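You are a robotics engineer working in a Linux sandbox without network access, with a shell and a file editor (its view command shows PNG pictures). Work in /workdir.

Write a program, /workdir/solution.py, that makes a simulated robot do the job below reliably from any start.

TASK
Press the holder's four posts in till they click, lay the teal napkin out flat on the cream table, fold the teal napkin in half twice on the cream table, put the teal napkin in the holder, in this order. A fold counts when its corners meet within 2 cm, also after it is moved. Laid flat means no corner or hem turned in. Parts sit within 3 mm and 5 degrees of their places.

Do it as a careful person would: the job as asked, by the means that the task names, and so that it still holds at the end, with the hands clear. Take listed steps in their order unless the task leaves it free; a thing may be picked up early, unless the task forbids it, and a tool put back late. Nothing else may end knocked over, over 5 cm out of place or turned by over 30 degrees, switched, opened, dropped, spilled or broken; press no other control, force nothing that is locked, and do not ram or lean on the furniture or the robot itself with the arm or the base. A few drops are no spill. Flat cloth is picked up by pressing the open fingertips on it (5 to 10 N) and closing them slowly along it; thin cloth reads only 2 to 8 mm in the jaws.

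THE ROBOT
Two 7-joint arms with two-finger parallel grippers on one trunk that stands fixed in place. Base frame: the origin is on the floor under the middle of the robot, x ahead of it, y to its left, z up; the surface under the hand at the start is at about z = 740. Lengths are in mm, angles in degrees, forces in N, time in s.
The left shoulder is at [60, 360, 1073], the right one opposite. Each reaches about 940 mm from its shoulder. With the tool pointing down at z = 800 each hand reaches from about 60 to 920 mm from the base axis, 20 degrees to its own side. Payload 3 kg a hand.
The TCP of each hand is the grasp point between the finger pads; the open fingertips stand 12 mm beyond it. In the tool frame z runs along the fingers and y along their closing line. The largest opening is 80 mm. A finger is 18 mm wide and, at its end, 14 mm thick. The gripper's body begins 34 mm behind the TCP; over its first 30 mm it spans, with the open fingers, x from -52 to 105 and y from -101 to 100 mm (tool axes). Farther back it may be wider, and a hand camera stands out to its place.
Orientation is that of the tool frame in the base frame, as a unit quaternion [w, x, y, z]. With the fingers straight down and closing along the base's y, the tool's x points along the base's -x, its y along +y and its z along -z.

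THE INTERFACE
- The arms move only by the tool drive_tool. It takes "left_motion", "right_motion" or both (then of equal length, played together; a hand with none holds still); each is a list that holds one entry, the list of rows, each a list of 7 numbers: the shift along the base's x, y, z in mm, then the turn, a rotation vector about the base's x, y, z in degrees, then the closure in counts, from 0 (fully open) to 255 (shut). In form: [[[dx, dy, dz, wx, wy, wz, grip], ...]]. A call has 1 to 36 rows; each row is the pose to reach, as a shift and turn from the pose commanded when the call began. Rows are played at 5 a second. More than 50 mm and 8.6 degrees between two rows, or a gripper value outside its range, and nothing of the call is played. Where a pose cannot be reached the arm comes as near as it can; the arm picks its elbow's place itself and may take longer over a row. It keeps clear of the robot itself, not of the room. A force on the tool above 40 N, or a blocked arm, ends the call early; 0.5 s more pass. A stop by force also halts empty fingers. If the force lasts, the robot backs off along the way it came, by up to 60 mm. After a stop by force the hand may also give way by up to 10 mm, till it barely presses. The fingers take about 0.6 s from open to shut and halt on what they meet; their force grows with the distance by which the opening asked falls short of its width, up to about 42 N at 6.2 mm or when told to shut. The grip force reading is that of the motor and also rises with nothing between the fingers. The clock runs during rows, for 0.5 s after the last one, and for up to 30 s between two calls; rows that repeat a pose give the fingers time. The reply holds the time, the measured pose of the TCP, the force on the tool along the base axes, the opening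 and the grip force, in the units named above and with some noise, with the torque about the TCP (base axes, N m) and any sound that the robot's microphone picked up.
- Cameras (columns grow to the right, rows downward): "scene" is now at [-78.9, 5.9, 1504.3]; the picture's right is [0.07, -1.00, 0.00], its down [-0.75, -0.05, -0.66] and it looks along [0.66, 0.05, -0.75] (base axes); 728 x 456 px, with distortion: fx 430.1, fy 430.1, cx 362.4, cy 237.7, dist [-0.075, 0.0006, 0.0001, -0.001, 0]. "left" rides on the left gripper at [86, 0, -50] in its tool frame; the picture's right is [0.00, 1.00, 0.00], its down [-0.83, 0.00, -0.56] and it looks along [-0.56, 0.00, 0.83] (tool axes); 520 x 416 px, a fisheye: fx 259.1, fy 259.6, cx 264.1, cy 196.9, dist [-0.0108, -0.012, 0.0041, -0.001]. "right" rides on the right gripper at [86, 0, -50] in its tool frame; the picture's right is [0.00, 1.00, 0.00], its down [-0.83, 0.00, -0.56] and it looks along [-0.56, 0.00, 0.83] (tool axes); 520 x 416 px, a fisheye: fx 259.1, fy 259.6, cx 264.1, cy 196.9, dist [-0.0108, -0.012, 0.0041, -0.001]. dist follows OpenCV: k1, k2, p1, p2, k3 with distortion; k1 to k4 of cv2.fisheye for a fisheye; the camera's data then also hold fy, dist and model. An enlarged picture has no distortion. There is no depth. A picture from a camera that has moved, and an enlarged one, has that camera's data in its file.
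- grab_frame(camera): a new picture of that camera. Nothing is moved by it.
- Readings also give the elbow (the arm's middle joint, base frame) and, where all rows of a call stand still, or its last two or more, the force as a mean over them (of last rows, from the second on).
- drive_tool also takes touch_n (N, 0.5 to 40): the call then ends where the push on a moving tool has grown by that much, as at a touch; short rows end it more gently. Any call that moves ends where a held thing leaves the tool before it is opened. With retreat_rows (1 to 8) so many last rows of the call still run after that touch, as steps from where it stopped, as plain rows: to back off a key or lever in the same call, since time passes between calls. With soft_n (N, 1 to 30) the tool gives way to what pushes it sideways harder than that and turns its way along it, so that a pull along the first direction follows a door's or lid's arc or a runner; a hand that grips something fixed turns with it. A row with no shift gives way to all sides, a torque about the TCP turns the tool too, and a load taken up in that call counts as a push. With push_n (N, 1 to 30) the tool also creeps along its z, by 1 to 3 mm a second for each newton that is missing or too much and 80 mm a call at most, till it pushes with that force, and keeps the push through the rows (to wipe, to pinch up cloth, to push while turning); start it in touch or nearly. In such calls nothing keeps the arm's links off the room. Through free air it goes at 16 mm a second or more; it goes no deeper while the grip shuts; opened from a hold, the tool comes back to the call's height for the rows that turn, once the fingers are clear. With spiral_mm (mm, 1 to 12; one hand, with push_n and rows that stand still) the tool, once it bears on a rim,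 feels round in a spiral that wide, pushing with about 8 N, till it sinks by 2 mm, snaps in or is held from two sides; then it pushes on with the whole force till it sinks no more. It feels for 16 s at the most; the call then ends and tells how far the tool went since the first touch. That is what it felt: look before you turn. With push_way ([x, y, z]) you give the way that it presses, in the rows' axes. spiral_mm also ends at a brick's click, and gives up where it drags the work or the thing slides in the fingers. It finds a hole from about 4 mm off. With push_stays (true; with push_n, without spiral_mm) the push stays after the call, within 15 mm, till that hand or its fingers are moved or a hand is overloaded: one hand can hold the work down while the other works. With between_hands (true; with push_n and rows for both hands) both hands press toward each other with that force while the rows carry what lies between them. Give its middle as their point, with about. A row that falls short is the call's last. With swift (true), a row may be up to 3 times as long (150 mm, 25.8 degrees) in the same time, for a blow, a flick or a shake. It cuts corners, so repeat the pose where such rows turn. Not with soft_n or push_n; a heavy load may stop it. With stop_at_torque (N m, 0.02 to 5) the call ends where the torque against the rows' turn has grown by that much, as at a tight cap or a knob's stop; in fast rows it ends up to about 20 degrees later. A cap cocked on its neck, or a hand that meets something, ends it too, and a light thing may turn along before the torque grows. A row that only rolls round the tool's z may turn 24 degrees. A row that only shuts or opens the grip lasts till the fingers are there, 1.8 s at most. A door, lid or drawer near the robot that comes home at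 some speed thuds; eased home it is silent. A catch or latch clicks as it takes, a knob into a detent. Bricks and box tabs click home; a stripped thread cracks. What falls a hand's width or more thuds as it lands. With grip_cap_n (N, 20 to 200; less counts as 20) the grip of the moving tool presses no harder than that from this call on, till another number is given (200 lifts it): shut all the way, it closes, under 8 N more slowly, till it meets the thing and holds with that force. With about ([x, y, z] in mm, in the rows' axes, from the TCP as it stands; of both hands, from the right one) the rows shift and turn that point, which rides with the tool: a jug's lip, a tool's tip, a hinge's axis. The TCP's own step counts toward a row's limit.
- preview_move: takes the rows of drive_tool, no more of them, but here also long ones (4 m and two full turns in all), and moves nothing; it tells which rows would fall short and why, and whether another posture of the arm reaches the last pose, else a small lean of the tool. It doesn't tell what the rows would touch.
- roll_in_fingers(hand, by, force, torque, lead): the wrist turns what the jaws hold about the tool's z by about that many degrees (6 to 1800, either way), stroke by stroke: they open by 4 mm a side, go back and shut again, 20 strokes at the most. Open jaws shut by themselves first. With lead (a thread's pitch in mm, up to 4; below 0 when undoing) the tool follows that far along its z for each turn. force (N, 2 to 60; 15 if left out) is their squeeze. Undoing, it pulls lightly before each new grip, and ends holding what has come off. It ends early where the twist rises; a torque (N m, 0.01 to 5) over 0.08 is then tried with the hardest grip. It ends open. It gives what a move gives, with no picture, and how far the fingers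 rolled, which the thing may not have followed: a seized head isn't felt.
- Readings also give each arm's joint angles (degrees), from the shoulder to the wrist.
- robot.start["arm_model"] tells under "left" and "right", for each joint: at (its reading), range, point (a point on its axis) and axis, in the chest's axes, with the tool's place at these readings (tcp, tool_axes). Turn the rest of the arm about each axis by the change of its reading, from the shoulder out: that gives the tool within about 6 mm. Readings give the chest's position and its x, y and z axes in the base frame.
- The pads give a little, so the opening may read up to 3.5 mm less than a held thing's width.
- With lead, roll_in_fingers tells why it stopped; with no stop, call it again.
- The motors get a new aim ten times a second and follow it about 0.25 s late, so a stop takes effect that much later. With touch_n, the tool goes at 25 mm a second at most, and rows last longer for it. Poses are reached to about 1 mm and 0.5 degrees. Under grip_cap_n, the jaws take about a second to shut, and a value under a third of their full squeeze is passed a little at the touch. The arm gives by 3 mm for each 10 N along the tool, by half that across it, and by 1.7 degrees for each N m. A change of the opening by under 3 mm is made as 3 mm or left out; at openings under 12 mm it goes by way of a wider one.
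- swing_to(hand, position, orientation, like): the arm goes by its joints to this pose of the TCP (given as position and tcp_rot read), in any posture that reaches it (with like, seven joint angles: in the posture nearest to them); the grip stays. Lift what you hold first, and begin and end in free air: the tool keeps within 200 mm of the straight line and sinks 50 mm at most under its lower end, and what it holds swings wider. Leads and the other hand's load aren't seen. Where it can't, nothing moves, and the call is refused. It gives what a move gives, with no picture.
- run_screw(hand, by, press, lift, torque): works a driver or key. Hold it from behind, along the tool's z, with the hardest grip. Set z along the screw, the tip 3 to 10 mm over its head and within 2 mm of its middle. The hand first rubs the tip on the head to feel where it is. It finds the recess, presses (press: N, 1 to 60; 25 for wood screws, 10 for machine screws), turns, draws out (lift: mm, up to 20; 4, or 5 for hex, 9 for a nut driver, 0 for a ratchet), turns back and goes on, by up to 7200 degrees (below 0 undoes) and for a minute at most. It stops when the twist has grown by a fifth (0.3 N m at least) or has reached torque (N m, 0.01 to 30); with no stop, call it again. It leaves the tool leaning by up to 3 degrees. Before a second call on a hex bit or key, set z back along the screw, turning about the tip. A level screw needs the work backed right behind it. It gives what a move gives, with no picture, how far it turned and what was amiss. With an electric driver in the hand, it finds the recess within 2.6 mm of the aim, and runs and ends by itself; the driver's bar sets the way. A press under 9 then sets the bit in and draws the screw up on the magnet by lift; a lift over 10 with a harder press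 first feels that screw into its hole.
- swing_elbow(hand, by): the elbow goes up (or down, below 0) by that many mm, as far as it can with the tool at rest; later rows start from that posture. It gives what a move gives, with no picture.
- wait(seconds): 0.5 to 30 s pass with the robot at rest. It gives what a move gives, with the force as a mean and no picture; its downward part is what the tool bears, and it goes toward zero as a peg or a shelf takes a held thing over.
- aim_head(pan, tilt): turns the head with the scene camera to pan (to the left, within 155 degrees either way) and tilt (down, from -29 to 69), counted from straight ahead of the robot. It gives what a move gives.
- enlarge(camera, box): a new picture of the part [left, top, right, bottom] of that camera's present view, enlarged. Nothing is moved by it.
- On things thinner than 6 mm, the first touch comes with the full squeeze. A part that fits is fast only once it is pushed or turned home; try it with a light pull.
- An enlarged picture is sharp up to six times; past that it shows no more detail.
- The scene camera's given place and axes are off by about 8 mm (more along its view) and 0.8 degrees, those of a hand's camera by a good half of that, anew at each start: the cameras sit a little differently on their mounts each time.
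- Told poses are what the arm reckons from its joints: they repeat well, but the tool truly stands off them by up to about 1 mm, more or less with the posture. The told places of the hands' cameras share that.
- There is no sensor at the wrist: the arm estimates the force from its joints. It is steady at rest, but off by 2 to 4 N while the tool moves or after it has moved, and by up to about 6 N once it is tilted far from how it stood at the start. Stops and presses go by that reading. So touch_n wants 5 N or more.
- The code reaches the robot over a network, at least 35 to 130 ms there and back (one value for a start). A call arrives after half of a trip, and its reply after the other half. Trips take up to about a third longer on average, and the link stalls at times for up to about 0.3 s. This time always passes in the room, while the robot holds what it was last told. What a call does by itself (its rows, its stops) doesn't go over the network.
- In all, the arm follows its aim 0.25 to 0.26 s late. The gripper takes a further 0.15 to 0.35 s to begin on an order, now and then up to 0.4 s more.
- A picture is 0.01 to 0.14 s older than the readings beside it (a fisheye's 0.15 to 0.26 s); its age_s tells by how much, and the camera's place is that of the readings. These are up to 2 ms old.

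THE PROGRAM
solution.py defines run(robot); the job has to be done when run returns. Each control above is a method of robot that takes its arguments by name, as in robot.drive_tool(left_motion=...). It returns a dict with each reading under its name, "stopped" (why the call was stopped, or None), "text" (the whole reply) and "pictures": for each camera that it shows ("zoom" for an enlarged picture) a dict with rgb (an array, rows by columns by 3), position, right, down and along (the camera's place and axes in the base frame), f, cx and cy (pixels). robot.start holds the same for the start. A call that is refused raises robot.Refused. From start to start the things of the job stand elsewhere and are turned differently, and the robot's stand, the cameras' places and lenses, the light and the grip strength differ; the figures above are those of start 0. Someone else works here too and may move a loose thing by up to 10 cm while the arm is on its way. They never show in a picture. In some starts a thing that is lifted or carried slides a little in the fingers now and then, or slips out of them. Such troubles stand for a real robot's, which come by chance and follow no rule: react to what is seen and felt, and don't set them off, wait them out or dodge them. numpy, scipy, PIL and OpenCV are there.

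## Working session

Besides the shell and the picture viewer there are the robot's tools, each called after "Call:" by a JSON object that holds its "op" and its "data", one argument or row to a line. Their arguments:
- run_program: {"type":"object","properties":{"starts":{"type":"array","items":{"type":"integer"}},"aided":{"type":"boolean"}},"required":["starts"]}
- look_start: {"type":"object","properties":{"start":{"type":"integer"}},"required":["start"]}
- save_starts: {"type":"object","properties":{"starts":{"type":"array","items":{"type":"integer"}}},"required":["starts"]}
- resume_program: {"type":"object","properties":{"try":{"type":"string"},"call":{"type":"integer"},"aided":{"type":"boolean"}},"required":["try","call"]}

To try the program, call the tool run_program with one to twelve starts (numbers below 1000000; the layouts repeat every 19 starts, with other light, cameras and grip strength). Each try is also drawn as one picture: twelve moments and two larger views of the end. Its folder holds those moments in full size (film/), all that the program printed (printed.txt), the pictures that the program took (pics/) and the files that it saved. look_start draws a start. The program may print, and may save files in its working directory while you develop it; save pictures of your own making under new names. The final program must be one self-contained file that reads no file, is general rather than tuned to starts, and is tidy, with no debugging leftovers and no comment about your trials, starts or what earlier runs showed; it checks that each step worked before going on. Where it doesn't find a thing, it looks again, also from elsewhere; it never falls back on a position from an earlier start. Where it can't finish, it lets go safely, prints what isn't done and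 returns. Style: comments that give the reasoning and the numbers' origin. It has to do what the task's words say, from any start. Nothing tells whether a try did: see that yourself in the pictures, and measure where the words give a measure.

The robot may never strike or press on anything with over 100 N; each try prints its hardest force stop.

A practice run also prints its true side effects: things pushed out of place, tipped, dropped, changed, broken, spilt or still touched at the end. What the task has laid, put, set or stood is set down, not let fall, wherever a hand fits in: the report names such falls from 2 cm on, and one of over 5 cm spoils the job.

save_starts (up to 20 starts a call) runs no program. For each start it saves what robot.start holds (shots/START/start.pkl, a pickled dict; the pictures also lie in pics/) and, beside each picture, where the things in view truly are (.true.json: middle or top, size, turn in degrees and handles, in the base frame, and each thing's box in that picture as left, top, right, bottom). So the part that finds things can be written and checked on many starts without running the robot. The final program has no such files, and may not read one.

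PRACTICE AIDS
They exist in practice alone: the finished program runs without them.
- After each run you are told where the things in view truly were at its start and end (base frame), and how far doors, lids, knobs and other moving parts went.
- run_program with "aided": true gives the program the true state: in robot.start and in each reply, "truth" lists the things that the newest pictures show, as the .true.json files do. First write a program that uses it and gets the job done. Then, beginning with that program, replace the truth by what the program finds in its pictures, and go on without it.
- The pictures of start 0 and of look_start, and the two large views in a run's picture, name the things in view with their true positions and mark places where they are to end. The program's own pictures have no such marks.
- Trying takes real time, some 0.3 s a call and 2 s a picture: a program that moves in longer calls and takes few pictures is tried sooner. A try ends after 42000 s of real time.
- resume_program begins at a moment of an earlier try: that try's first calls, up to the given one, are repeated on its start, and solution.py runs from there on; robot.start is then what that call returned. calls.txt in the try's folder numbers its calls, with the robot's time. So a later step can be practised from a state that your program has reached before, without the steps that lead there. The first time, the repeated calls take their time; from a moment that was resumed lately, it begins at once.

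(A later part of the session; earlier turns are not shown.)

View /workdir/v/a.png

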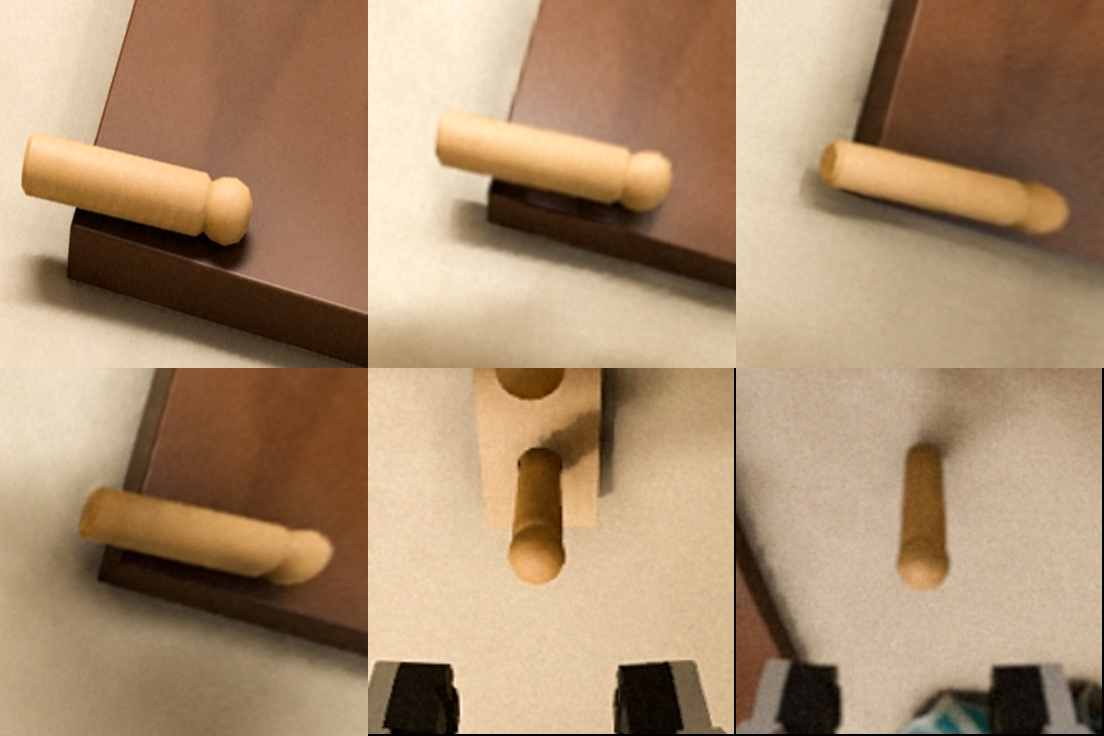

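```bash
cd /workdir && cat > /tmp/t5.py <<'E'
import sys,re; sys.path.insert(0,'/workdir/src')
from dev import *
S=load_mod(); S.log=lambda *a: out.append(a)
ims=[]
for s in (5,7,17,1,15,32):
  d=f'/workdir/runs/011_start{s}'; L=layout(s%19); M=mounts(d)
  table=np.array([*L['cream table']['top'][:2],0.])
  for f in sorted(glob.glob(d+'/pics/*left.png')):
    p=pic(f)
    if abs(p['position'][2]-910)>3 or p['position'][1]<250: continue
    v=S.View(p,M['left']); cr=S.cream_of(v,S.placed(S.rectangle(*S.TABLE_SIZE),table))
    u=S.unit(v.axes[:2,2]); tcp=p['position'][:2]+86*u
    P=np.array(min(L['posts'],key=lambda q:S.dist(q[:2],tcp))[:2])
    out=[]; q=S.find_upright_post(v,cr,P,744,10)
    print(s,f[-12:],((q-P)@u).round(1),((q-P)@S.left_of(u)).round(1),out[0][3])
    im=v.sample(S.Chart(P-u*8,24.,.15).grid(805))*1.2
    cv2.circle(im,tuple(S.Chart(P-u*8,24.,.15).cells(P).astype(int).tolist()),int(8/.15),(0,0,255),1)
    ims.append(im); break
sheet(ims,6,250)
E
cat >> src/dev.py <<'E'
import re
def mounts(d):
    l=[x for x in open(d+'/log.txt') if 'mounts' in x][0]
    return {c:np.array([float(v) for v in re.findall(r'-?[\d.]+',s)]) for c,s in re.findall(r"'(\w+)': array\(\[([^\]]*)\]",l)}
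E
python3 /tmp/t5.py
```

```text
5 030_left.png 0.9 0.5 0.72
7 031_left.png 2.4 -0.5 0.79
17 030_left.png 1.2 0.5 0.7
1 030_left.png 1.8 0.9 0.78
15 030_left.png -1.7 -1.1 0.75
32 035_left.png 1.0 -0.2 0.79
```

View /workdir/v/a.png

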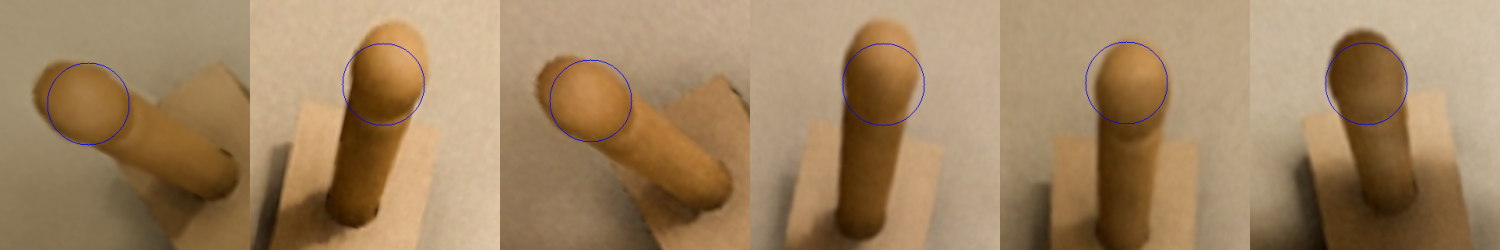

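```bash
cd /workdir && python3 - <<'E'
p='src/b_vision.py'; t=open(p).read()
a=t.index('def post_contrast'); b=t.index('def beech_map')
t=t[:a]+'''def post_contrast(view, colours, feet, axes, sunk=0.0):
    """How well posts with these feet and axes (n by 3) fit, `sunk` deep in a hole.

    One score each for the two sides, the ball and the foot: beech inside, another colour outside.
    """
    def units(v):
        return v / np.linalg.norm(v, axis=-1, keepdims=True)

    sight = units(feet + POST_LENGTH / 2 * axes - view.eye)
    across = units(np.cross(axes, sight))
    over = np.cross(sight, across)
    rim = np.cross(axes, across) * np.where(np.sum(axes * sight, 1, keepdims=True) < 0, 1, -1)
    arc = np.array([heading(a) for a in np.linspace(20, 160, 10)])
    # Each mark: its place along the axis, across it, over it and on the foot's rim; its way out across and over.
    marks = np.array([(t, side * POST_RADIUS, 0, 0, side, 0) for side in (-1, 1) for t in np.linspace(sunk + 2, 52, 10)]
                     + [(POST_LENGTH - BALL_RADIUS, BALL_RADIUS * c, BALL_RADIUS * s, 0, c, s) for c, s in arc]
                     + [(sunk, 6.5 * c, 0, 6.5 * s, 0.5 * c, -1) for c, s in arc])
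    places = feet[:, None] + marks[:, :4] @ np.stack([axes, across, over, rim], 1)
    outward = units(marks[:, 4:] @ np.stack([across, over], 1))
    inside, outside = (view.sample(places + s * outward, colours) for s in (-1.2, 1.2))
    step = np.linalg.norm((inside - outside) * [3, 3, 1], axis=-1)
    step = step / (step + 0.5) * np.clip(inside[..., 0] / 0.1, 0, 1) * seen(view, places)
    return step.reshape(-1, 4, 10).mean(2)


def find_upright_post(view, cream, guess, foot_z, reach):
    """The place of the upright post within `reach` of a guess, or None."""
    colours, sunk = tints(view, cream), HOLDER_Z - foot_z if foot_z > TABLE_Z else 0.0
    place, best = np.asarray(guess[:2], float), []
    # The last word is the foot's: the camera's mount was measured at that distance, not at the ball's.
    for half, step, parts in ((reach, 1.0, [0, 1, 2, 3]), (3.0, 0.25, [0, 1, 3])):
        feet = Chart(place, half, step).grid(foot_z).reshape(-1, 3)
        score = post_contrast(view, colours, feet, np.tile(UP, (len(feet), 1)), sunk)[:, parts].prod(1)
        place = feet[score.argmax(), :2]
        best.append(score.max() ** (1 / len(parts)))
    log("   post", place, "score", np.round(best, 2).tolist())  # DEV
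    return place if best[0] > 0.3 else None


'''+t[b:]
t=t.replace("POST_TOP_Z = POST_FOOT_Z + POST_LENGTH\n","BALL_RADIUS = 7.6                                              # a post ends in a ball at its top\n")
open(p,'w').write(t)
E
sed -i 's/ims.append(im); break/ims.append(im)/' /tmp/t5.py; python3 /tmp/t5.py
```

```text
5 030_left.png -1.5 0.6 [0.69, 0.68]
5 064_left.png -0.7 0.8 [0.7, 0.74]
7 031_left.png 0.6 -0.4 [0.79, 0.84]
7 054_left.png -0.5 -0.1 [0.8, 0.83]
17 030_left.png -1.2 0.4 [0.68, 0.67]
17 079_left.png -1.5 -0.6 [0.79, 0.81]
17 118_left.png -1.4 0.5 [0.79, 0.81]
17 161_left.png -1.7 1.0 [0.73, 0.76]
1 030_left.png 0.3 0.8 [0.78, 0.81]
1 059_left.png 0.7 3.1 [0.76, 0.8]
15 030_left.png -2.5 -0.9 [0.75, 0.77]
15 064_left.png -2.4 -1.9 [0.73, 0.77]
32 035_left.png -1.0 -0.1 [0.74, 0.73]
32 039_left.png -0.6 -0.4 [0.73, 0.78]
```

```bash
cd /workdir && python3 - <<'E'
p='src/b_vision.py'; t=open(p).read()
t=t.replace("(sunk, 6.5 * c, 0, 6.5 * s, 0.5 * c, -1)","(sunk, POST_RADIUS * c, 0, POST_RADIUS * s, 0.5 * c, -1)")
a=t.index('def find_upright_post'); b=t.index('def beech_map')
t=t[:a]+'''def find_upright_post(view, cream, guess, foot_z, reach):
    """The place of the upright post that fits best within `reach` of a guess, and its score."""
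    colours, sunk = tints(view, cream), HOLDER_Z - foot_z if foot_z > TABLE_Z else 0.0
    place, best = np.asarray(guess[:2], float), []
    # The last word is the foot's: the camera's mount was measured at that distance, not at the ball's.
    for half, step, parts in ((reach, 1.0, [0, 1, 2, 3]), (3.0, 0.25, [0, 1, 3])):
        feet = Chart(place, half, step).grid(foot_z).reshape(-1, 3)
        score = post_contrast(view, colours, feet, np.tile(UP, (len(feet), 1)), sunk)[:, parts].prod(1)
        place = feet[score.argmax(), :2]
        best.append(score.max() ** (1 / len(parts)))
    log("   post", place, "score", np.round(best, 2).tolist())  # DEV
    return place, best[0]


def find_lying_post(view, cream, guess, level):
    """The pose (middle, angle from foot to ball) of the post lying near a guessed one, and its score."""
    colours, fits = tints(view, cream), []
    for flip in (0, 180):
        pose = guess + [0, 0, flip]
        for half, step, turns in ((18.0, 1.5, range(-12, 13, 4)), (2.0, 0.5, range(-3, 4))):
            middles = Chart(pose, half, step).grid(level + POST_RADIUS).reshape(-1, 3)
            axes = [np.tile(at(heading(pose[2] + turn), 0), (len(middles), 1)) for turn in turns]
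            score = np.array([post_contrast(view, colours, middles - POST_LENGTH / 2 * a, a).prod(1) for a in axes])
            i, k = np.unravel_index(score.argmax(), score.shape)
            pose = np.r_[middles[k, :2], pose[2] + turns[i]]
        fits.append((pose, score.max() ** 0.25))
    log("   lying", [(p, round(float(s), 2)) for p, s in fits])  # DEV
    return max(fits, key=lambda fit: fit[1])


def find_beech_bar(view, cream, table, known):
    """The pose of the post-sized patch of beech outside the known things (sets of points), or None.

    Beech is yellower than the table, the holder and its glare alike.
    """
    chart = Chart(table, np.array([345.0, 495.0]), 2.0)
    grid = chart.grid(TABLE_Z + 12)
    t = view.sample(grid, tints(view, cream))
    score = np.clip((t[..., 1] - 0.8 * t[..., 0]) / 0.12, 0, 1) * np.clip(t[..., 0] / 0.05 - 1, 0, 1)
    score *= seen(view, grid) & chart.mask(placed(rectangle(TABLE_SIZE[0] - 16, TABLE_SIZE[1] - 16), table))
    for points in known:
        shade = view.eye + (points - view.eye) * (grid[0, 0, 2] - view.eye[2]) / (points[:, 2:] - view.eye[2])
        hull = cv2.convexHull(shade[:, :2].astype(np.float32))[:, 0]
        score[ndimage.binary_dilation(chart.mask(hull), iterations=4)] = 0
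    pose, share = best_rectangle(chart, score, (60.0, 12.0), np.arange(0.0, 180.0, 7.5), 12.0)
    log("   bar", pose, round(share, 2))  # DEV
    return pose if share > 0.25 else None


'''+t[b:]
t=t.replace("# The cameras' mount errors","POST_SEEN = 0.35                                               # posts score 0.5 to 0.8, bare table under 0.2\n# The cameras' mount errors")
open(p,'w').write(t)

p='src/c_room.py'; t=open(p).read()
t=t.replace('''        place = find_upright_post(self.look(hand), self.cream[hand], pose.p, foot_z, 16.0)
        if place is None:
            return False''','''        place, score = find_upright_post(self.look(hand), self.cream[hand], pose.p, foot_z, 16.0)
        if score < POST_SEEN:
            return False''')
t=t.replace('''    def look(self, camera):
        view''','''    def look_closely(self, outline):
        """An enlarged view from the head of that outline on the table."""
        return self.rig.enlarge(self.look("scene"), [at(p, TABLE_Z) for p in outline])

    def look(self, camera):
        view''')
t=t.replace('''    def free_table(self''','''    def level_at(self, p):
        """The height of what lies under a place: the holder's top or the table's."""
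        outline = placed(rectangle(HOLDER_SIDE, HOLDER_SIDE), self.holder).astype(np.float32)
        return HOLDER_Z if cv2.pointPolygonTest(outline, (float(p[0]), float(p[1])), False) > 0 else TABLE_Z

    def free_table(self''')
open(p,'w').write(t)

p='src/d_posts.py'; t=open(p).read()
a=t.index('    def __init__'); b=t.index('    def pose_over')
t=t[:a]+'''    def __init__(self, room):
        self.room, self.rig = room, room.rig
        self.in_block = [0, 1, 2, 3] * 2    # seats that may hold a post, each to be tried twice
        self.loose = False                  # whether a post is out of the block and in no hand
        self.stood = None                   # where that post was stood, if it was

'''+t[b:]
a=t.index('    def pick('); b=t.index('    def relay_spot')
t=t[:a]+'''    def lift(self, hand):
        self.rig.go({hand: self.rig.pose(hand).moved(22 * UP)}, speed=50)
        self.rig.go({hand: self.rig.pose(hand).at_height(TRAVEL_Z)})

    def take_from_block(self):
        """Takes the farthest post with the left hand, which may tilt for those close to its shoulder."""
        if not self.in_block:
            raise Trouble("a post is missing")
        self.room.sight_block()
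        places = placed(SEATS, self.room.block)
        seat = max(self.in_block, key=lambda k: dist(places[k], SHOULDER["left"][:2]))
        # Within 55 degrees of crosswise, the fingers pass between the neighbours.
        pose = self.room.pose_at("left", at(places[seat], POST_FOOT_Z + POST_HOLD), wrap(self.room.block[2], 180),
                                 range(-55, 56, 5), (0, -10, -20, -30))
        if pose is None:
            raise Trouble("a post in the block is out of reach")
        self.in_block.remove(seat)
        if not self.room.grip_post("left", pose, POST_FOOT_Z):
            return None
        self.in_block = [k for k in self.in_block if k != seat]
        self.lift("left")
        return "left"

    def take_upright(self, place, foot_z, hole):
        """Takes a post that stands free, if it can with a hand that reaches the hole."""
        for hand in sorted(HANDS, key=lambda h: not self.reached_by(h, hole)):
            pose = self.room.pose_at(hand, at(place, foot_z + POST_HOLD + 1), tilts=(0, 15, -20))
            if pose is not None:
                self.room.park([OTHER[hand]])
                if not self.room.grip_post(hand, pose, foot_z):
                    return None
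                self.lift(hand)
                return hand
        return None

    def take_lying(self, post, level):
        """One hand takes a lying post by its foot and offers the ball to the other, which is returned."""
        # The ball must point away from the camera, where the hand's body is short.
        grip = at(placed([12.0 - POST_LENGTH / 2, 0.0], post), level + TIP + 1.5)
        options = []
        for hand in HANDS:
            middle = bearing(hand, grip) + np.mean(ROLL_RANGE[hand])
            yaw = middle + wrap(post[2] - middle)
            pose = self.room.pose_at(hand, grip, yaw, range(-30, 31, 5), (0, 12, -15, -28))
            if pose is not None:
                options.append((abs(pose.yaw - yaw) + abs(pose.tilt), hand, pose))
        if not options:
            return None
        _, giver, pose = min(options, key=lambda option: option[0])
        taker = OTHER[giver]
        self.room.park([taker])
        pose = pose.moved(9 * abs(math.sin(math.radians(pose.tilt))) * UP)     # a tilted finger's corner dips
        self.room.travel(giver, pose.moved(30 * UP), opening=POST_JAWS)
        self.room.settle(giver, pose.moved(30 * UP))
        self.rig.go({giver: pose}, touch_n=8)
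        self.rig.set_jaws([giver], 0.0, rows=3)
        log("  lying grip", giver, pose, self.rig.pose(giver), self.rig.width(giver))  # DEV
        if not self.room.holds_post(giver):
            self.room.let_go_post(giver)
            return None
        self.lift(giver)
        # Each hand leans by 45 degrees, and their jaws cross, so that the second pair sets the post straight.
        toward = np.array([0.0, -SIDE[giver]])
        offer = tilted(at((self.room.table[0] - 100, 0.0), 930.0), angle_of(toward), pose.tilt + 45)
        if not self.room.travel(giver, Pose(offer.p, offer.yaw, pose.tilt * toward)):
            return giver
        self.rig.go({giver: offer}, rest=1)
        self.room.settle(giver, offer)
        along, under = unit(at(toward, 1)), unit(at(toward, -1))
        take = Pose(offer.p + (pose.p[2] - level - POST_RADIUS) * under + (POST_HOLD + 5 - 12) * along, 0.0, -45 * toward)
        self.rig.go({taker: take.moved(90 * along)}, opening=POST_JAWS)
        self.room.settle(taker, take.moved(90 * along))
        self.rig.go({taker: take}, speed=60, rest=1)
        self.room.settle(taker, take)
        self.rig.set_jaws([taker], 0.0, rows=3)
        log("  handover", offer, take, self.rig.pose(taker), self.rig.width(giver), self.rig.width(taker), self.rig.force(taker))  # DEV
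        holder = taker if self.room.holds_post(taker) else giver
        self.rig.set_jaws([OTHER[holder]], POST_JAWS)
        self.rig.go({giver: offer.moved(-70 * along), taker: take.moved(70 * along)})
        self.rig.go({h: Pose(self.rig.pose(h).p + [0, 80 * SIDE[h], 0], self.rig.pose(h).yaw) for h in HANDS})
        self.room.park([OTHER[holder]])
        return holder

    def views_of_table(self):
        """The head's view, and then the hands' views behind what hides things from it."""
        table = self.room.table
        self.room.park()
        yield "scene", self.room.look_closely(placed(rectangle(*TABLE_SIZE), table))
        for hand in HANDS:
            for spot in ((120, 300), (120, 60), (-150, 250)):
                place = within_reach(hand, placed(spot * np.array([1, SIDE[hand]]), table), 720.0)
                pose = self.room.pose_at(hand, at(place, 1000.0), tilts=(0, -20))
                if pose is not None and self.room.travel(hand, pose, rest=1):
                    yield hand, self.room.look(hand)
            self.room.park([hand])

    def take_loose(self, hole):
        """Takes the post that was stood for the other hand, or seeks one that has fallen or been moved."""
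        stood, self.stood = self.stood, None
        if stood is not None:
            return self.take_upright(stood, TABLE_Z, hole)
        room = self.room
        room.refind_holder()
        room.refind_block()
        stake = [at(p, z) for p in rectangle(16, 16) for z in (HOLDER_Z, POST_FOOT_Z + POST_LENGTH + 2)]
        known = [stake + at(placed(HOLES[k], room.holder), 0) for k in room.seated]
        known += [stake + at(placed(SEATS[k], room.block), 0) for k in set(self.in_block)]
        known += [np.array([at(p, z) for p in placed(rectangle(*BLOCK_SIZE), room.block) for z in (TABLE_Z, BLOCK_Z)])]
        for camera, view in self.views_of_table():
            bar = find_beech_bar(view, room.cream[camera], room.table, known)
            if bar is None:
                continue
            level = room.level_at(bar)
            bar[:2] = view.on_level(view.project(at(bar, TABLE_Z + 12)), level + POST_RADIUS)[0]
            foot = bar[:2] + 25 * unit(view.eye[:2] - bar[:2])
            # Seen from its side, a lying post shows which end is the ball, and an upright one shows as such.
            hand = min(HANDS, key=lambda h: abs(dist(bar[:2], SHOULDER[h][:2]) - 550))
            side = bearing(hand, bar) + wrap(bar[2] + 90 - bearing(hand, bar), 180)
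            pose = room.pose_at(hand, at(within_reach(hand, bar, 760.0), level + 125), side, tilts=(0, -20))
            room.park([OTHER[hand]])
            if pose is None or not room.travel(hand, pose, rest=1):
                continue
            close, cream = room.look(hand), room.cream[hand]
            post, lying = find_lying_post(close, cream, bar, level)
            levels = (TABLE_Z,) if level == TABLE_Z else (HOLDER_Z, HOLDER_Z - 10)      # on the holder or in a hole
            place, upright, foot_z = max(((*find_upright_post(close, cream, foot, z, 24.0), z) for z in levels),
                                         key=lambda fit: fit[1])
            log("  loose", bar, "lying", post, round(lying, 2), "upright", place, round(upright, 2), devtruth(self.rig, "beech post"))  # DEV
            if max(lying, upright) > POST_SEEN:
                return self.take_lying(post, level) if lying > upright else self.take_upright(place, foot_z, hole)
        # It is not on the table, so it may have dropped back into its seat.
        self.loose, self.in_block = False, self.in_block + [k for k in range(4) if k not in self.in_block]
        return None

'''+t[b:]
a=t.index('    def stand('); b=t.index('    def insert(')
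t=t[:a]+'''    def stand(self, hand):
        """Stands the held post on open table and leaves it."""
        spot = self.relay_spot()
        pose = self.pose_over(hand, spot, TABLE_Z, self.rig.pose(hand).tilt) or self.pose_over(hand, spot, TABLE_Z)
        self.room.travel(hand, pose.moved(34 * UP))
        if self.room.holds_post(hand):
            self.bear(hand, pose)
            self.stood = spot
        self.room.let_go_post(hand)

    def press_home(self, hand, pose):
        """Sets the held post into the hole at that pose and presses it till it clicks."""
        def height():
            return self.rig.pose(hand).p[2]

        def push(force):
            reply = self.rig.set_jaws([hand], 0.0, rest=6, push_n=force, push_way=STRAIGHT_DOWN)
            log("  push", force, self.rig.pose(hand), self.rig.force(hand), snapped(reply), "t", self.rig.now["time_s"])  # DEV
            return snapped(reply)

        if self.bear(hand, pose):
            return True
        # The foot drops 10 mm into the hole before it meets the catch. If the hand stays higher, the
        # foot is on the rim or the post has slid in the fingers: a touch beside the hole tells which.
        rim = pose.p[2]
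        if height() > rim - 5:
            self.rig.go({hand: pose.moved(34 * UP)}, speed=80)
            self.bear(hand, pose.moved(at(22 * unit(self.room.holder[:2] - pose.p[:2]), 0)))
            rim = height()
            # A foot that is rubbed over the rim turns the post in the jaws, so it is set down
            # afresh at each place; mostly the error lies along the pads, which don't centre it.
            for offset in ((0, 0), (2.5, 0), (-2.5, 0), (0, 2.5), (0, -2.5), (5, 0), (-5, 0)):
                over = Pose(at(placed(offset, (*pose.p[:2], pose.yaw)), rim + 5), pose.yaw, pose.lean)
                self.rig.follow({hand: [self.rig.pose(hand).at_height(rim + 5), over]}, speed=50, rest=1)
                if not self.room.holds_post(hand):
                    return False
                if push(5):
                    return True
                if height() < rim - 5:
                    break
        return rim - 15 < height() < rim - 5 and (push(30) or push(30))

'''+t[b:]
t=t.replace("for attempt in range(4):\n            place","for _ in range(3):\n            place").replace(", pose.lean), 5 + 2 * attempt):",", pose.lean)):")
a=t.index('    def run(self)')
t=t[:a]+'''    def run(self):
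        for _ in range(20):     # a post takes one round, two if it changes hands, more if it slips
            hole = self.next_hole()
            hand = self.take_loose(hole) if self.loose else self.take_from_block()
            if hand is None:
                continue
            devdrop(self, hand)  # DEV
            self.loose = not (self.reached_by(hand, hole, self.rig.pose(hand).tilt) and self.insert(hand, hole))
            if len(self.room.seated) == 4:
                return
            if self.loose and self.room.holds_post(hand):
                self.stand(hand)
            if not self.loose and hand == "right":
                self.room.park([hand])
        raise Trouble("a post would not go in")
def devdrop(posts, hand): pass  # DEV
'''
open(p,'w').write(t)

p='src/c_room.py'; t=open(p).read()
t=t.replace('''            self.park()
            rough = find_block(self.look("scene"), self.cream["scene"], self.table, self.holder)
            if rough is not None:
                rough[2] = self.block[2] + wrap(rough[2] - self.block[2], 180)
                self.block = rough
        raise''','''            self.refind_block()
        raise''')
t=t.replace('''    def grip_post(''','''    def refind_block(self):
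        """The block's pose anew from the head, unless the closer look before still agrees with that."""
        self.park()
        block = find_block(self.look("scene"), self.cream["scene"], self.table, self.holder)
        if block is not None and dist(block[:2], self.block[:2]) > 18:
            self.block = np.r_[block[:2], self.block[2] + wrap(block[2] - self.block[2], 180)]

    def grip_post(''')
open(p,'w').write(t)
E
cat > src/z1.py <<'E'
DROPS=[]
def devdrop(posts,hand):
    if DROPS and not posts.loose:
        d=DROPS.pop(); room=posts.room
        p=placed(d[:2],room.table); p=within_reach(hand,p,700)
        if room.level_at(p)>745: z=758
        else: z=740
        room.travel(hand,tilted(at(p,z+60),bearing(hand,p)+d[2],-30))
        room.let_go_post(hand); room.rig.set_jaws([hand],0.0); log('DROPPED',p)
def run(robot):
    t0=time.time()
    room=Room(robot)
    rng=np.random.default_rng(int(robot.start['pictures']['scene']['rgb'].sum()))
    DROPS.extend([(rng.uniform(-250,-50),rng.uniform(-150,50),rng.uniform(-90,60)),(rng.uniform(50,200),rng.uniform(0,300),rng.uniform(-90,60))])
    try:
        log('survey',room.survey(),room.table,room.holder,room.block,room.rig.now['time_s'])
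        Posts(room).run()
        log('posts done',room.rig.now['time_s'])
        aside=np.array([np.clip(room.holder[0],room.table[0]-195,660), room.table[1]-495+142, 90*round(room.holder[2]/90)])
        print('aside',room.slide_holder(aside))
    except Trouble as e:
        print('trouble',e)
    room.park(); room.look('scene')
    print(room.seated, round(time.time()-t0), room.rig.now['time_s'])
E
python3 src/build.py z1.py
```

```text
1181 lines
```

Call:
{"op": "run_program", "data": {
  "starts": [7,1,15,32],
  "aided": true
}}

```text
start 7: the program ran to its end; ended at 243 s after 172 calls; force stops 0; side effects: none; picture: runs/013_start7/film.png
truly, at the start (base frame, mm): napkin holder middle [490.0, -12.0, 749.0], turned 87.0 degrees; beech post middle [468.0, 519.0, 778.0], turned -102.0 degrees; beech post middle [517.0, 509.0, 778.0], turned -102.0 degrees; beech post middle [566.0, 498.0, 778.0], turned -102.0 degrees; beech post middle [614.0, 488.0, 778.0], turned -102.0 degrees; teal napkin middle [484.0, 291.0, 764.0], its own corners [[411.0, 277.0, 741.0], [541.0, 198.0, 746.0], [450.0, 296.0, 812.0], [418.0, 423.0, 741.0]], 18% lying open; cream table top [570.0, 120.0, 740.0], turned -90.0 degrees; holder top [490.0, -12.0, 758.0], turned 87.0 degrees; drilled block middle [541.0, 504.0, 749.0], turned -102.0 degrees
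truly, at the end (base frame, mm): napkin holder middle [490.0, -12.0, 749.0], turned 87.0 degrees; beech post middle [468.0, 520.0, 778.0], turned -101.0 degrees; beech post middle [517.0, 510.0, 778.0], turned -101.0 degrees; beech post middle [566.0, 500.0, 778.0], turned -101.0 degrees; beech post middle [686.0, 299.0, 747.0], turned 180.0 degrees; teal napkin middle [484.0, 291.0, 764.0], its own corners [[411.0, 277.0, 741.0], [541.0, 198.0, 746.0], [450.0, 296.0, 812.0], [418.0, 423.0, 741.0]], 18% lying open; cream table top [570.0, 120.0, 740.0], turned -90.0 degrees; holder top [490.0, -12.0, 758.0], turned 87.0 degrees; drink can ring pull middle [503.0, -523.0, 1024.0], turned to -0.0 degrees (shut 0.0, open 100.0); drink can middle [498.0, -520.0, 968.0], turned -120.0 degrees
truly, parts that move: drink can ring pull turns from 0 (shut) to 100 (open) degrees: -0 at the start, -0 to -0 on the way, -0 at the end
trouble a post would not go in
set() 254 243.3

start 1: the program ran to its end; ended at 445 s after 272 calls; force stops 0; side effects: nh post is still touched; nh post does not stay where it was left; picture: runs/013_start1/film.png
truly, at the start (base frame, mm): napkin holder middle [653.0, -169.0, 749.0], turned 137.0 degrees; beech post middle [431.0, 416.0, 778.0], turned -102.0 degrees; beech post middle [480.0, 405.0, 778.0], turned -102.0 degrees; beech post middle [529.0, 394.0, 778.0], turned -102.0 degrees; beech post middle [578.0, 384.0, 778.0], turned -102.0 degrees; teal napkin middle [605.0, 169.0, 763.0], its own corners [[535.0, 127.0, 744.0], [669.0, 75.0, 741.0], [593.0, 183.0, 806.0], [507.0, 269.0, 741.0]], 19% lying open; cream table top [670.0, 20.0, 740.0], turned -90.0 degrees; holder top [653.0, -169.0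, 758.0], turned 137.0 degrees; drilled block middle [505.0, 400.0, 749.0], turned -102.0 degrees
truly, at the end (base frame, mm): napkin holder middle [431.0, -330.0, 1112.0], turned 93.0 degrees; beech post middle [431.0, 417.0, 778.0], turned -101.0 degrees; beech post middle [447.0, -331.0, 1239.0], turned 127.0 degrees; beech post middle [410.0, -453.0, 1119.0], turned -98.0 degrees; beech post middle [397.0, -210.0, 1127.0], turned 55.0 degrees; teal napkin middle [605.0, 169.0, 763.0], its own corners [[535.0, 127.0, 744.0], [669.0, 75.0, 741.0], [593.0, 183.0, 806.0], [507.0, 269.0, 741.0]], 19% lying open; cream table top [670.0, 20.0, 740.0], turned -90.0 degrees; holder top [423.0, -330.0, 1115.0], turned 93.0 degrees; drink can ring pull middle [603.0, -623.0, 1024.0], turned to -0.0 degrees (shut 0.0, open 100.0); drink can middle [598.0, -620.0, 968.0], turned -120.0 degrees
truly, parts that move: drink can ring pull turns from 0 (shut) to 100 (open) degrees: -0 at the start, -0 to -0 on the way, -0 at the end
trouble the holder is no longer to be seen
{0, 2} 437 444.3

start 15: the program ran to its end; ended at 1253 s after 777 calls; force stops 3, the hardest at 50 N; side effects: none; picture: runs/013_start15/film.png
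truly, at the start (base frame, mm): napkin holder middle [468.0, -175.0, 749.0], turned -46.0 degrees; beech post middle [492.0, 334.0, 778.0], turned -92.0 degrees; beech post middle [542.0, 333.0, 778.0], turned -92.0 degrees; beech post middle [592.0, 331.0, 778.0], turned -92.0 degrees; beech post middle [641.0, 330.0, 778.0], turned -92.0 degrees; teal napkin middle [533.0, 186.0, 760.0], its own corners [[474.0, 135.0, 746.0], [595.0, 81.0, 748.0], [514.0, 290.0, 769.0], [414.0, 277.0, 741.0]], 23% lying open; cream table top [570.0, 20.0, 740.0], turned -90.0 degrees; holder top [468.0, -175.0, 758.0], turned -46.0 degrees; drilled block middle [567.0, 332.0, 749.0], turned -92.0 degrees
truly, at the end (base frame, mm): napkin holder middle [535.0, -341.0, 749.0], turned 1.0 degrees; beech post middle [657.0, -339.0, 779.0], turned -135.0 degrees; beech post middle [413.0, -343.0, 779.0], turned -95.0 degrees; beech post middle [533.0, -219.0, 779.0], turned -66.0 degrees; beech post middle [537.0, -463.0, 779.0], turned -140.0 degrees; teal napkin middle [533.0, 186.0, 760.0], its own corners [[474.0, 135.0, 746.0], [595.0, 81.0, 748.0], [514.0, 290.0, 769.0], [414.0, 277.0, 741.0]], 23% lying open; cream table top [570.0, 20.0, 740.0], turned -90.0 degrees; holder top [535.0, -341.0, 758.0], turned 1.0 degrees; drink can ring pull middle [503.0, -623.0, 1024.0], turned to -0.0 degrees (shut 0.0, open 100.0); drink can middle [498.0, -620.0, 968.0], turned -120.0 degrees
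truly, parts that move: drink can ring pull turns from 0 (shut) to 100 (open) degrees: -0 at the start, -0 to -0 on the way, -0 at the end
aside True
{0, 1, 2, 3} 1331 1253.0

start 32: the program ran to its end; ended at 589 s after 340 calls; force stops 5, the hardest at 40 N; side effects: none; picture: runs/013_start32/film.png
truly, at the start (base frame, mm): napkin holder middle [694.0, -195.0, 749.0], turned -16.0 degrees; beech post middle [601.0, 320.0, 778.0], turned -79.0 degrees; beech post middle [650.0, 330.0, 779.0], turned -79.0 degrees; beech post middle [699.0, 339.0, 778.0], turned -79.0 degrees; beech post middle [748.0, 349.0, 778.0], turned -79.0 degrees; teal napkin middle [655.0, 217.0, 766.0], its own corners [[589.0, 202.0, 741.0], [706.0, 115.0, 753.0], [639.0, 191.0, 812.0], [574.0, 306.0, 779.0]], 16% lying open; cream table top [770.0, 20.0, 740.0], turned -90.0 degrees; holder top [694.0, -195.0, 758.0], turned -16.0 degrees; drilled block middle [674.0, 335.0, 749.0], turned -79.0 degrees
truly, at the end (base frame, mm): napkin holder middle [694.0, -195.0, 749.0], turned -16.0 degrees; beech post middle [601.0, 320.0, 778.0], turned -79.0 degrees; beech post middle [650.0, 330.0, 779.0], turned -79.0 degrees; beech post middle [616.0, -97.0, 765.0], turned -146.0 degrees; beech post middle [576.0, -162.0, 779.0], turned -162.0 degrees; teal napkin middle [655.0, 217.0, 766.0], its own corners [[589.0, 202.0, 741.0], [708.0, 113.0, 746.0], [639.0, 191.0, 812.0], [574.0, 306.0, 779.0]], 16% lying open; cream table top [770.0, 20.0, 740.0], turned -90.0 degrees; holder top [694.0, -195.0, 758.0], turned -16.0 degrees
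truly, parts that move: drink can ring pull turns from 0 (shut) to 100 (open) degrees: -0 at the start, -0 to -0 on the way, -0 at the end
trouble a post would not go in
{2} 475 588.5
```

```bash
cd /workdir && for s in 7 1; do echo == $s; src/lg.sh runs/013_start$s 1,200 150 | grep -v 'touch\| post \[\| lying \[\|elbow' | head -$([ $s = 7 ] && echo 12 || echo 70); done
```

```text
== 7
survey True [572. 118. -1.] [489.7 -12.7 -3.2] [537. 493. -15.] 40.0
 grip left <[615.7 487. 785. ] yaw -12 lean [ 0. -0.]> w 14.0 t 53.1
DROPPED [686.3 328.8]
 bar [911. 569. 90.] 0.86
 bar [911. 569. 90.] 0.86
 bar [911. 569. 90.] 0.86
 bar [911. 569. 90.] 0.86
 bar [911. 569. 90.] 0.86
 bar [911. 569. 90.] 0.86
 bar [911. 569. 90.] 0.86
 bar [911. 569. 90.] 0.87
 bar [911. 569. 90.] 0.86
== 1
survey True [668. 18. 1.] [ 652.7 -168.6 -43.1] [500.5 393. -12. ] 38.7
 grip left <[579.6 384.4 785. ] yaw -12 lean [ 0. -0.]> w 13.9 t 52.2
DROPPED [728.3 151.9]
 bar [741. 171. 37.5] 0.82
 lying grip left <[737.3 157. 753.5] yaw 40 lean [0. 0.]> <[737.1 157.1 753.6] yaw 40 lean [0.1 0. ]> 0.0
 stop: row 14 (left hand): the arm was blocked (forearm on something outside) {'left': <[ 495.3 332. 1180.5] yaw 8 lean [0.1 0.1]>}
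 stop: row 3 (left hand): the arm was blocked {'left': <[ 477.6 344.2 1198.9] yaw 6 lean [0.3 0.2]>}
 stop: row 3 (left hand): the arm was blocked {'left': <[ 456.3 361.4 1220.1] yaw 3 lean [0.1 0.1]>}
 bar [737. 97. 37.5] 0.82
 lying grip left <[733. 81.7 753.5] yaw 41 lean [0. 0.]> <[732.9 81.7 753.7] yaw 41 lean [0. 0.3]> 12.9
 handover <[568. 0. 930.] yaw -90 lean [ 0. -45.]> <[568. -28.6 949.4] yaw 0 lean [-0. 45.]> <[568.1 -28.6 949.1] yaw 0 lean [ 0.2 44.9]> 12.9 13.9 [-
 hole 2 [564.6 -84.6] seen [565.1 -85.2] [([432.0, 416.0, 778.0], 0, -102.0), ([480.0, 406.0, 778.0], 0, -102.0), ([529.0, 395.0, 778.0], 0, -102.0), 
 bear <[565.4 -84.8 803.8] yaw 28 lean [0. 0.4]> [-2.3 -1.3 5.8]
 bear <[581.9 -99.5 804.8] yaw 29 lean [-0.1 -0. ]> [-3.3 -2.7 6. ]
 push 5 <[564.9 -85.1 803.5] yaw 29 lean [-0. 0.1]> [-2.1 0.9 4.4] False t 151.3
 push 5 <[567.1 -84.5 804.8] yaw 28 lean [0.4 0.1]> [-2.9 -1.4 4.4] False t 154.3
 push 5 <[562.6 -86.3 804.7] yaw 29 lean [-0.1 -0. ]> [-2.7 -2.5 5.2] False t 157.2
 push 5 <[564.9 -83.4 803.7] yaw 29 lean [0.7 0.2]> [ 0.6 -0.6 4.9] False t 160.2
 push 5 <[565.6 -86.7 804.8] yaw 29 lean [-0.4 -0.1]> [-1.5 -0.9 3.6] False t 163.3
 push 5 <[569. -83.3 804.7] yaw 29 lean [ 0.1 -0.1]> [-1.7 -0.7 4.7] False t 166.5
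 push 5 <[561.2 -87.4 804.6] yaw 28 lean [0. 0.4]> [-3.3 -1.2 5.7] False t 169.6
 hole 2 [564.6 -84.6] seen [565.4 -84.6] [([432.0, 416.0, 778.0], 0, -102.0), ([480.0, 406.0, 778.0], 0, -102.0), ([529.0, 395.0, 778.0], 0, -102.0), 
 bear <[565.8 -84.5 792.1] yaw 29 lean [0.1 0.5]> [-1.7 -1.1 4.6]
 push 30 <[565.8 -84.4 790.8] yaw 29 lean [0.6 0.6]> [-9.6 -4. 28.6] True t 181.3
 grip left <[530.6 396.5 785. ] yaw -7 lean [ 0. -0.]> w 13.9 t 200.4
DROPPED [530. -66.6]
 bar [341. -93. 90.] 0.79
 lying grip left <[344.8 -71.7 753.5] yaw -89 lean [ 0. -0.]> <[345.2 -71.8 753.1] yaw -89 lean [-0.3 -0. ]> 12.9
 handover <[568. 0. 930.] yaw -90 lean [ 0. -45.]> <[568. -28.6 949.4] yaw 0 lean [-0. 45.]> <[568.6 -28.2 949.5] yaw 0 lean [-0.4 44.7]> 12.9 13.9 [-
 hole 0 [ 741.3 -250.2] seen [ 742.2 -253.1] [([431.0, 417.0, 778.0], 0, -101.0), ([480.0, 407.0, 778.0], 0, -101.0), ([726.0, -252.0, 847.0], 1, -72.
 bear <[ 742.6 -252.8 803.5] yaw 10 lean [0.3 0. ]> [-3.6 -0.1 3.7]
 bear <[ 726.6 -237.9 804.5] yaw 9 lean [0.2 0. ]> [-3.2 -1. 4.2]
 push 5 <[ 742.2 -253. 803. ] yaw 9 lean [ 0.2 -0.1]> [-3.8 -0.1 5.6] False t 277.0
 push 5 <[ 744.9 -253.4 804.7] yaw 9 lean [0.4 0.3]> [-2.1 -0.5 3.8] False t 279.9
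 push 5 <[ 739.4 -253.1 804.4] yaw 9 lean [0.4 0.3]> [-0.8 0.5 4.3] False t 282.9
 push 5 <[ 742. -251.4 803.5] yaw 9 lean [ 0.6 -0.3]> [ 0.1 -1.5 4.4] False t 285.8
 push 5 <[ 742.6 -254.7 804.4] yaw 9 lean [0.1 0.1]> [-0.1 -1.2 4.9] False t 289.0
 push 5 <[ 747.3 -252.7 804.5] yaw 9 lean [0.3 0.1]> [-0.8 -0.8 4.3] False t 292.1
 push 5 <[ 737.5 -254.3 804.4] yaw 9 lean [0.5 0. ]> [-0.9 -0.3 4.1] False t 295.5
 hole 0 [ 741.3 -250.2] seen [ 743. -253.] [([431.0, 417.0, 778.0], 0, -101.0), ([480.0, 407.0, 778.0], 0, -101.0), ([726.0, -252.0, 847.0], 1, -70.0)
 bear <[ 744.1 -253.1 803.6] yaw 9 lean [0.3 0. ]> [-2.7 -0.6 4.6]
 bear <[ 727. -237.5 804.4] yaw 9 lean [0.3 0. ]> [-2.8 0. 4.9]
 push 5 <[ 742.8 -252.9 794.2] yaw 9 lean [0.3 0. ]> [-0.3 0. -0.5] False t 314.3
 push 30 <[ 744.1 -253. 791.2] yaw 9 lean [0.8 0.2]> [-12.5 -3.1 28.8] False t 316.3
 push 30 <[ 743.9 -252.9 790. ] yaw 9 lean [1. 0.3]> [-14.5 -3.1 30.7] True t 318.3
 grip left <[481.2 407.8 785. ] yaw -1 lean [ 0. -0.]> w 13.9 t 335.6
 bear <[497.8 -17.1 781.6] yaw -41 lean [-0.1 0.1]> [-0.5 0.6 5. ]
 grip right <[500.2 -14.5 782. ] yaw 38 lean [0. 0.]> w 13.9 t 363.3
 hole 1 [735.7 -79.2] seen [738.2 -80.9] [([431.0, 417.0, 778.0], 0, -101.0), ([719.0, -87.0, 838.0], 1, -158.0), ([742.0, -253.0, 779.0], 0, -70.0), 
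 bear <[738.5 -80.8 814.4] yaw 22 lean [-0.1 0.3]> [-2.2 -1.1 5. ]
 bear <[723.4 -96.5 814.5] yaw 23 lean [0.4 0.1]> [ 1.4 -0.2 3.2]
 push 5 <[737.9 -81. 814.2] yaw 22 lean [-0.3 -0.1]> [-1.3 -0.5 5.1] False t 383.9
 push 5 <[740.8 -80.2 814. ] yaw 23 lean [ 0. -0.2]> [-2. -0.7 5. ] False t 386.9
 push 5 <[735.7 -81.6 814.2] yaw 22 lean [0.2 0.3]> [0. 0. 3.6] False t 390.0
 push 5 <[736.6 -78.1 814. ] yaw 22 lean [-0.1 0.4]> [-2.4 -0.8 5. ] False t 393.0
 push 5 <[739.1 -83.4 814.2] yaw 22 lean [-0.1 -0.1]> [-2.3 -0.6 4.5] False t 396.1
 push 5 <[742.9 -78.9 813.2] yaw 22 lean [0.4 0.1]> [-1.9 0.1 4.2] False t 399.3
 push 5 <[733.6 -83.3 814.1] yaw 22 lean [-0.1 -0.1]> [-0.7 -1.1 4.4] False t 402.6
 hole 1 [735.7 -79.2] seen [738.5 -80.5] [([431.0, 417.0, 778.0], 0, -101.0), ([718.0, -86.0, 837.0], 2, -158.0), ([742.0, -253.0, 779.0], 0, -70.0), 
 bear <[738.6 -80.4 813.9] yaw 23 lean [0.2 0. ]> [-1.4 -0.2 5.1]
 bear <[723.2 -96. 813.9] yaw 23 lean [0.3 0.2]> [-0.9 0.1 3.9]
 push 5 <[738.6 -79.8 813.4] yaw 23 lean [-0.4 -0.4]> [-2.7 -0.8 4.8] False t 418.8
 push 5 <[740.9 -80.6 813.5] yaw 23 lean [0. 0.]> [-3. -1.2 5.2] False t 421.7
 push 5 <[736.2 -80.9 813.9] yaw 23 lean [0.1 0. ]> [-1.7 -2.1 4.5] False t 424.9
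 push 5 <[737.3 -78.8 813.7] yaw 23 lean [0.1 0. ]> [-2.1 -2.1 4.9] False t 427.8
 push 5 <[739.3 -82.4 813.5] yaw 23 lean [0.1 0. ]> [-2.3 -1. 4.5] False t 430.8
 push 5 <[743.2 -78.5 803.6] yaw 22 lean [0.4 0.4]> [-0.5 0.8 -1.2] False t 433.9
 push 30 <[744.3 -79.1 803.1] yaw 22 lean [0.7 0.7]> [-13.9 -5.6 29.7] False t 435.9
 push 30 <[744.3 -79.1 803. ] yaw 22 lean [0.8 0.6]> [-14. -5.6 29.6] False t 437.9
 hole 1 [735.7 -79.2] seen None [([431.0, 417.0, 778.0], 0, -101.0), ([723.0, -84.0, 840.0], 11, -162.0), ([735.0, -256.0, 809.0], 13, -68.0), ([553.0
```

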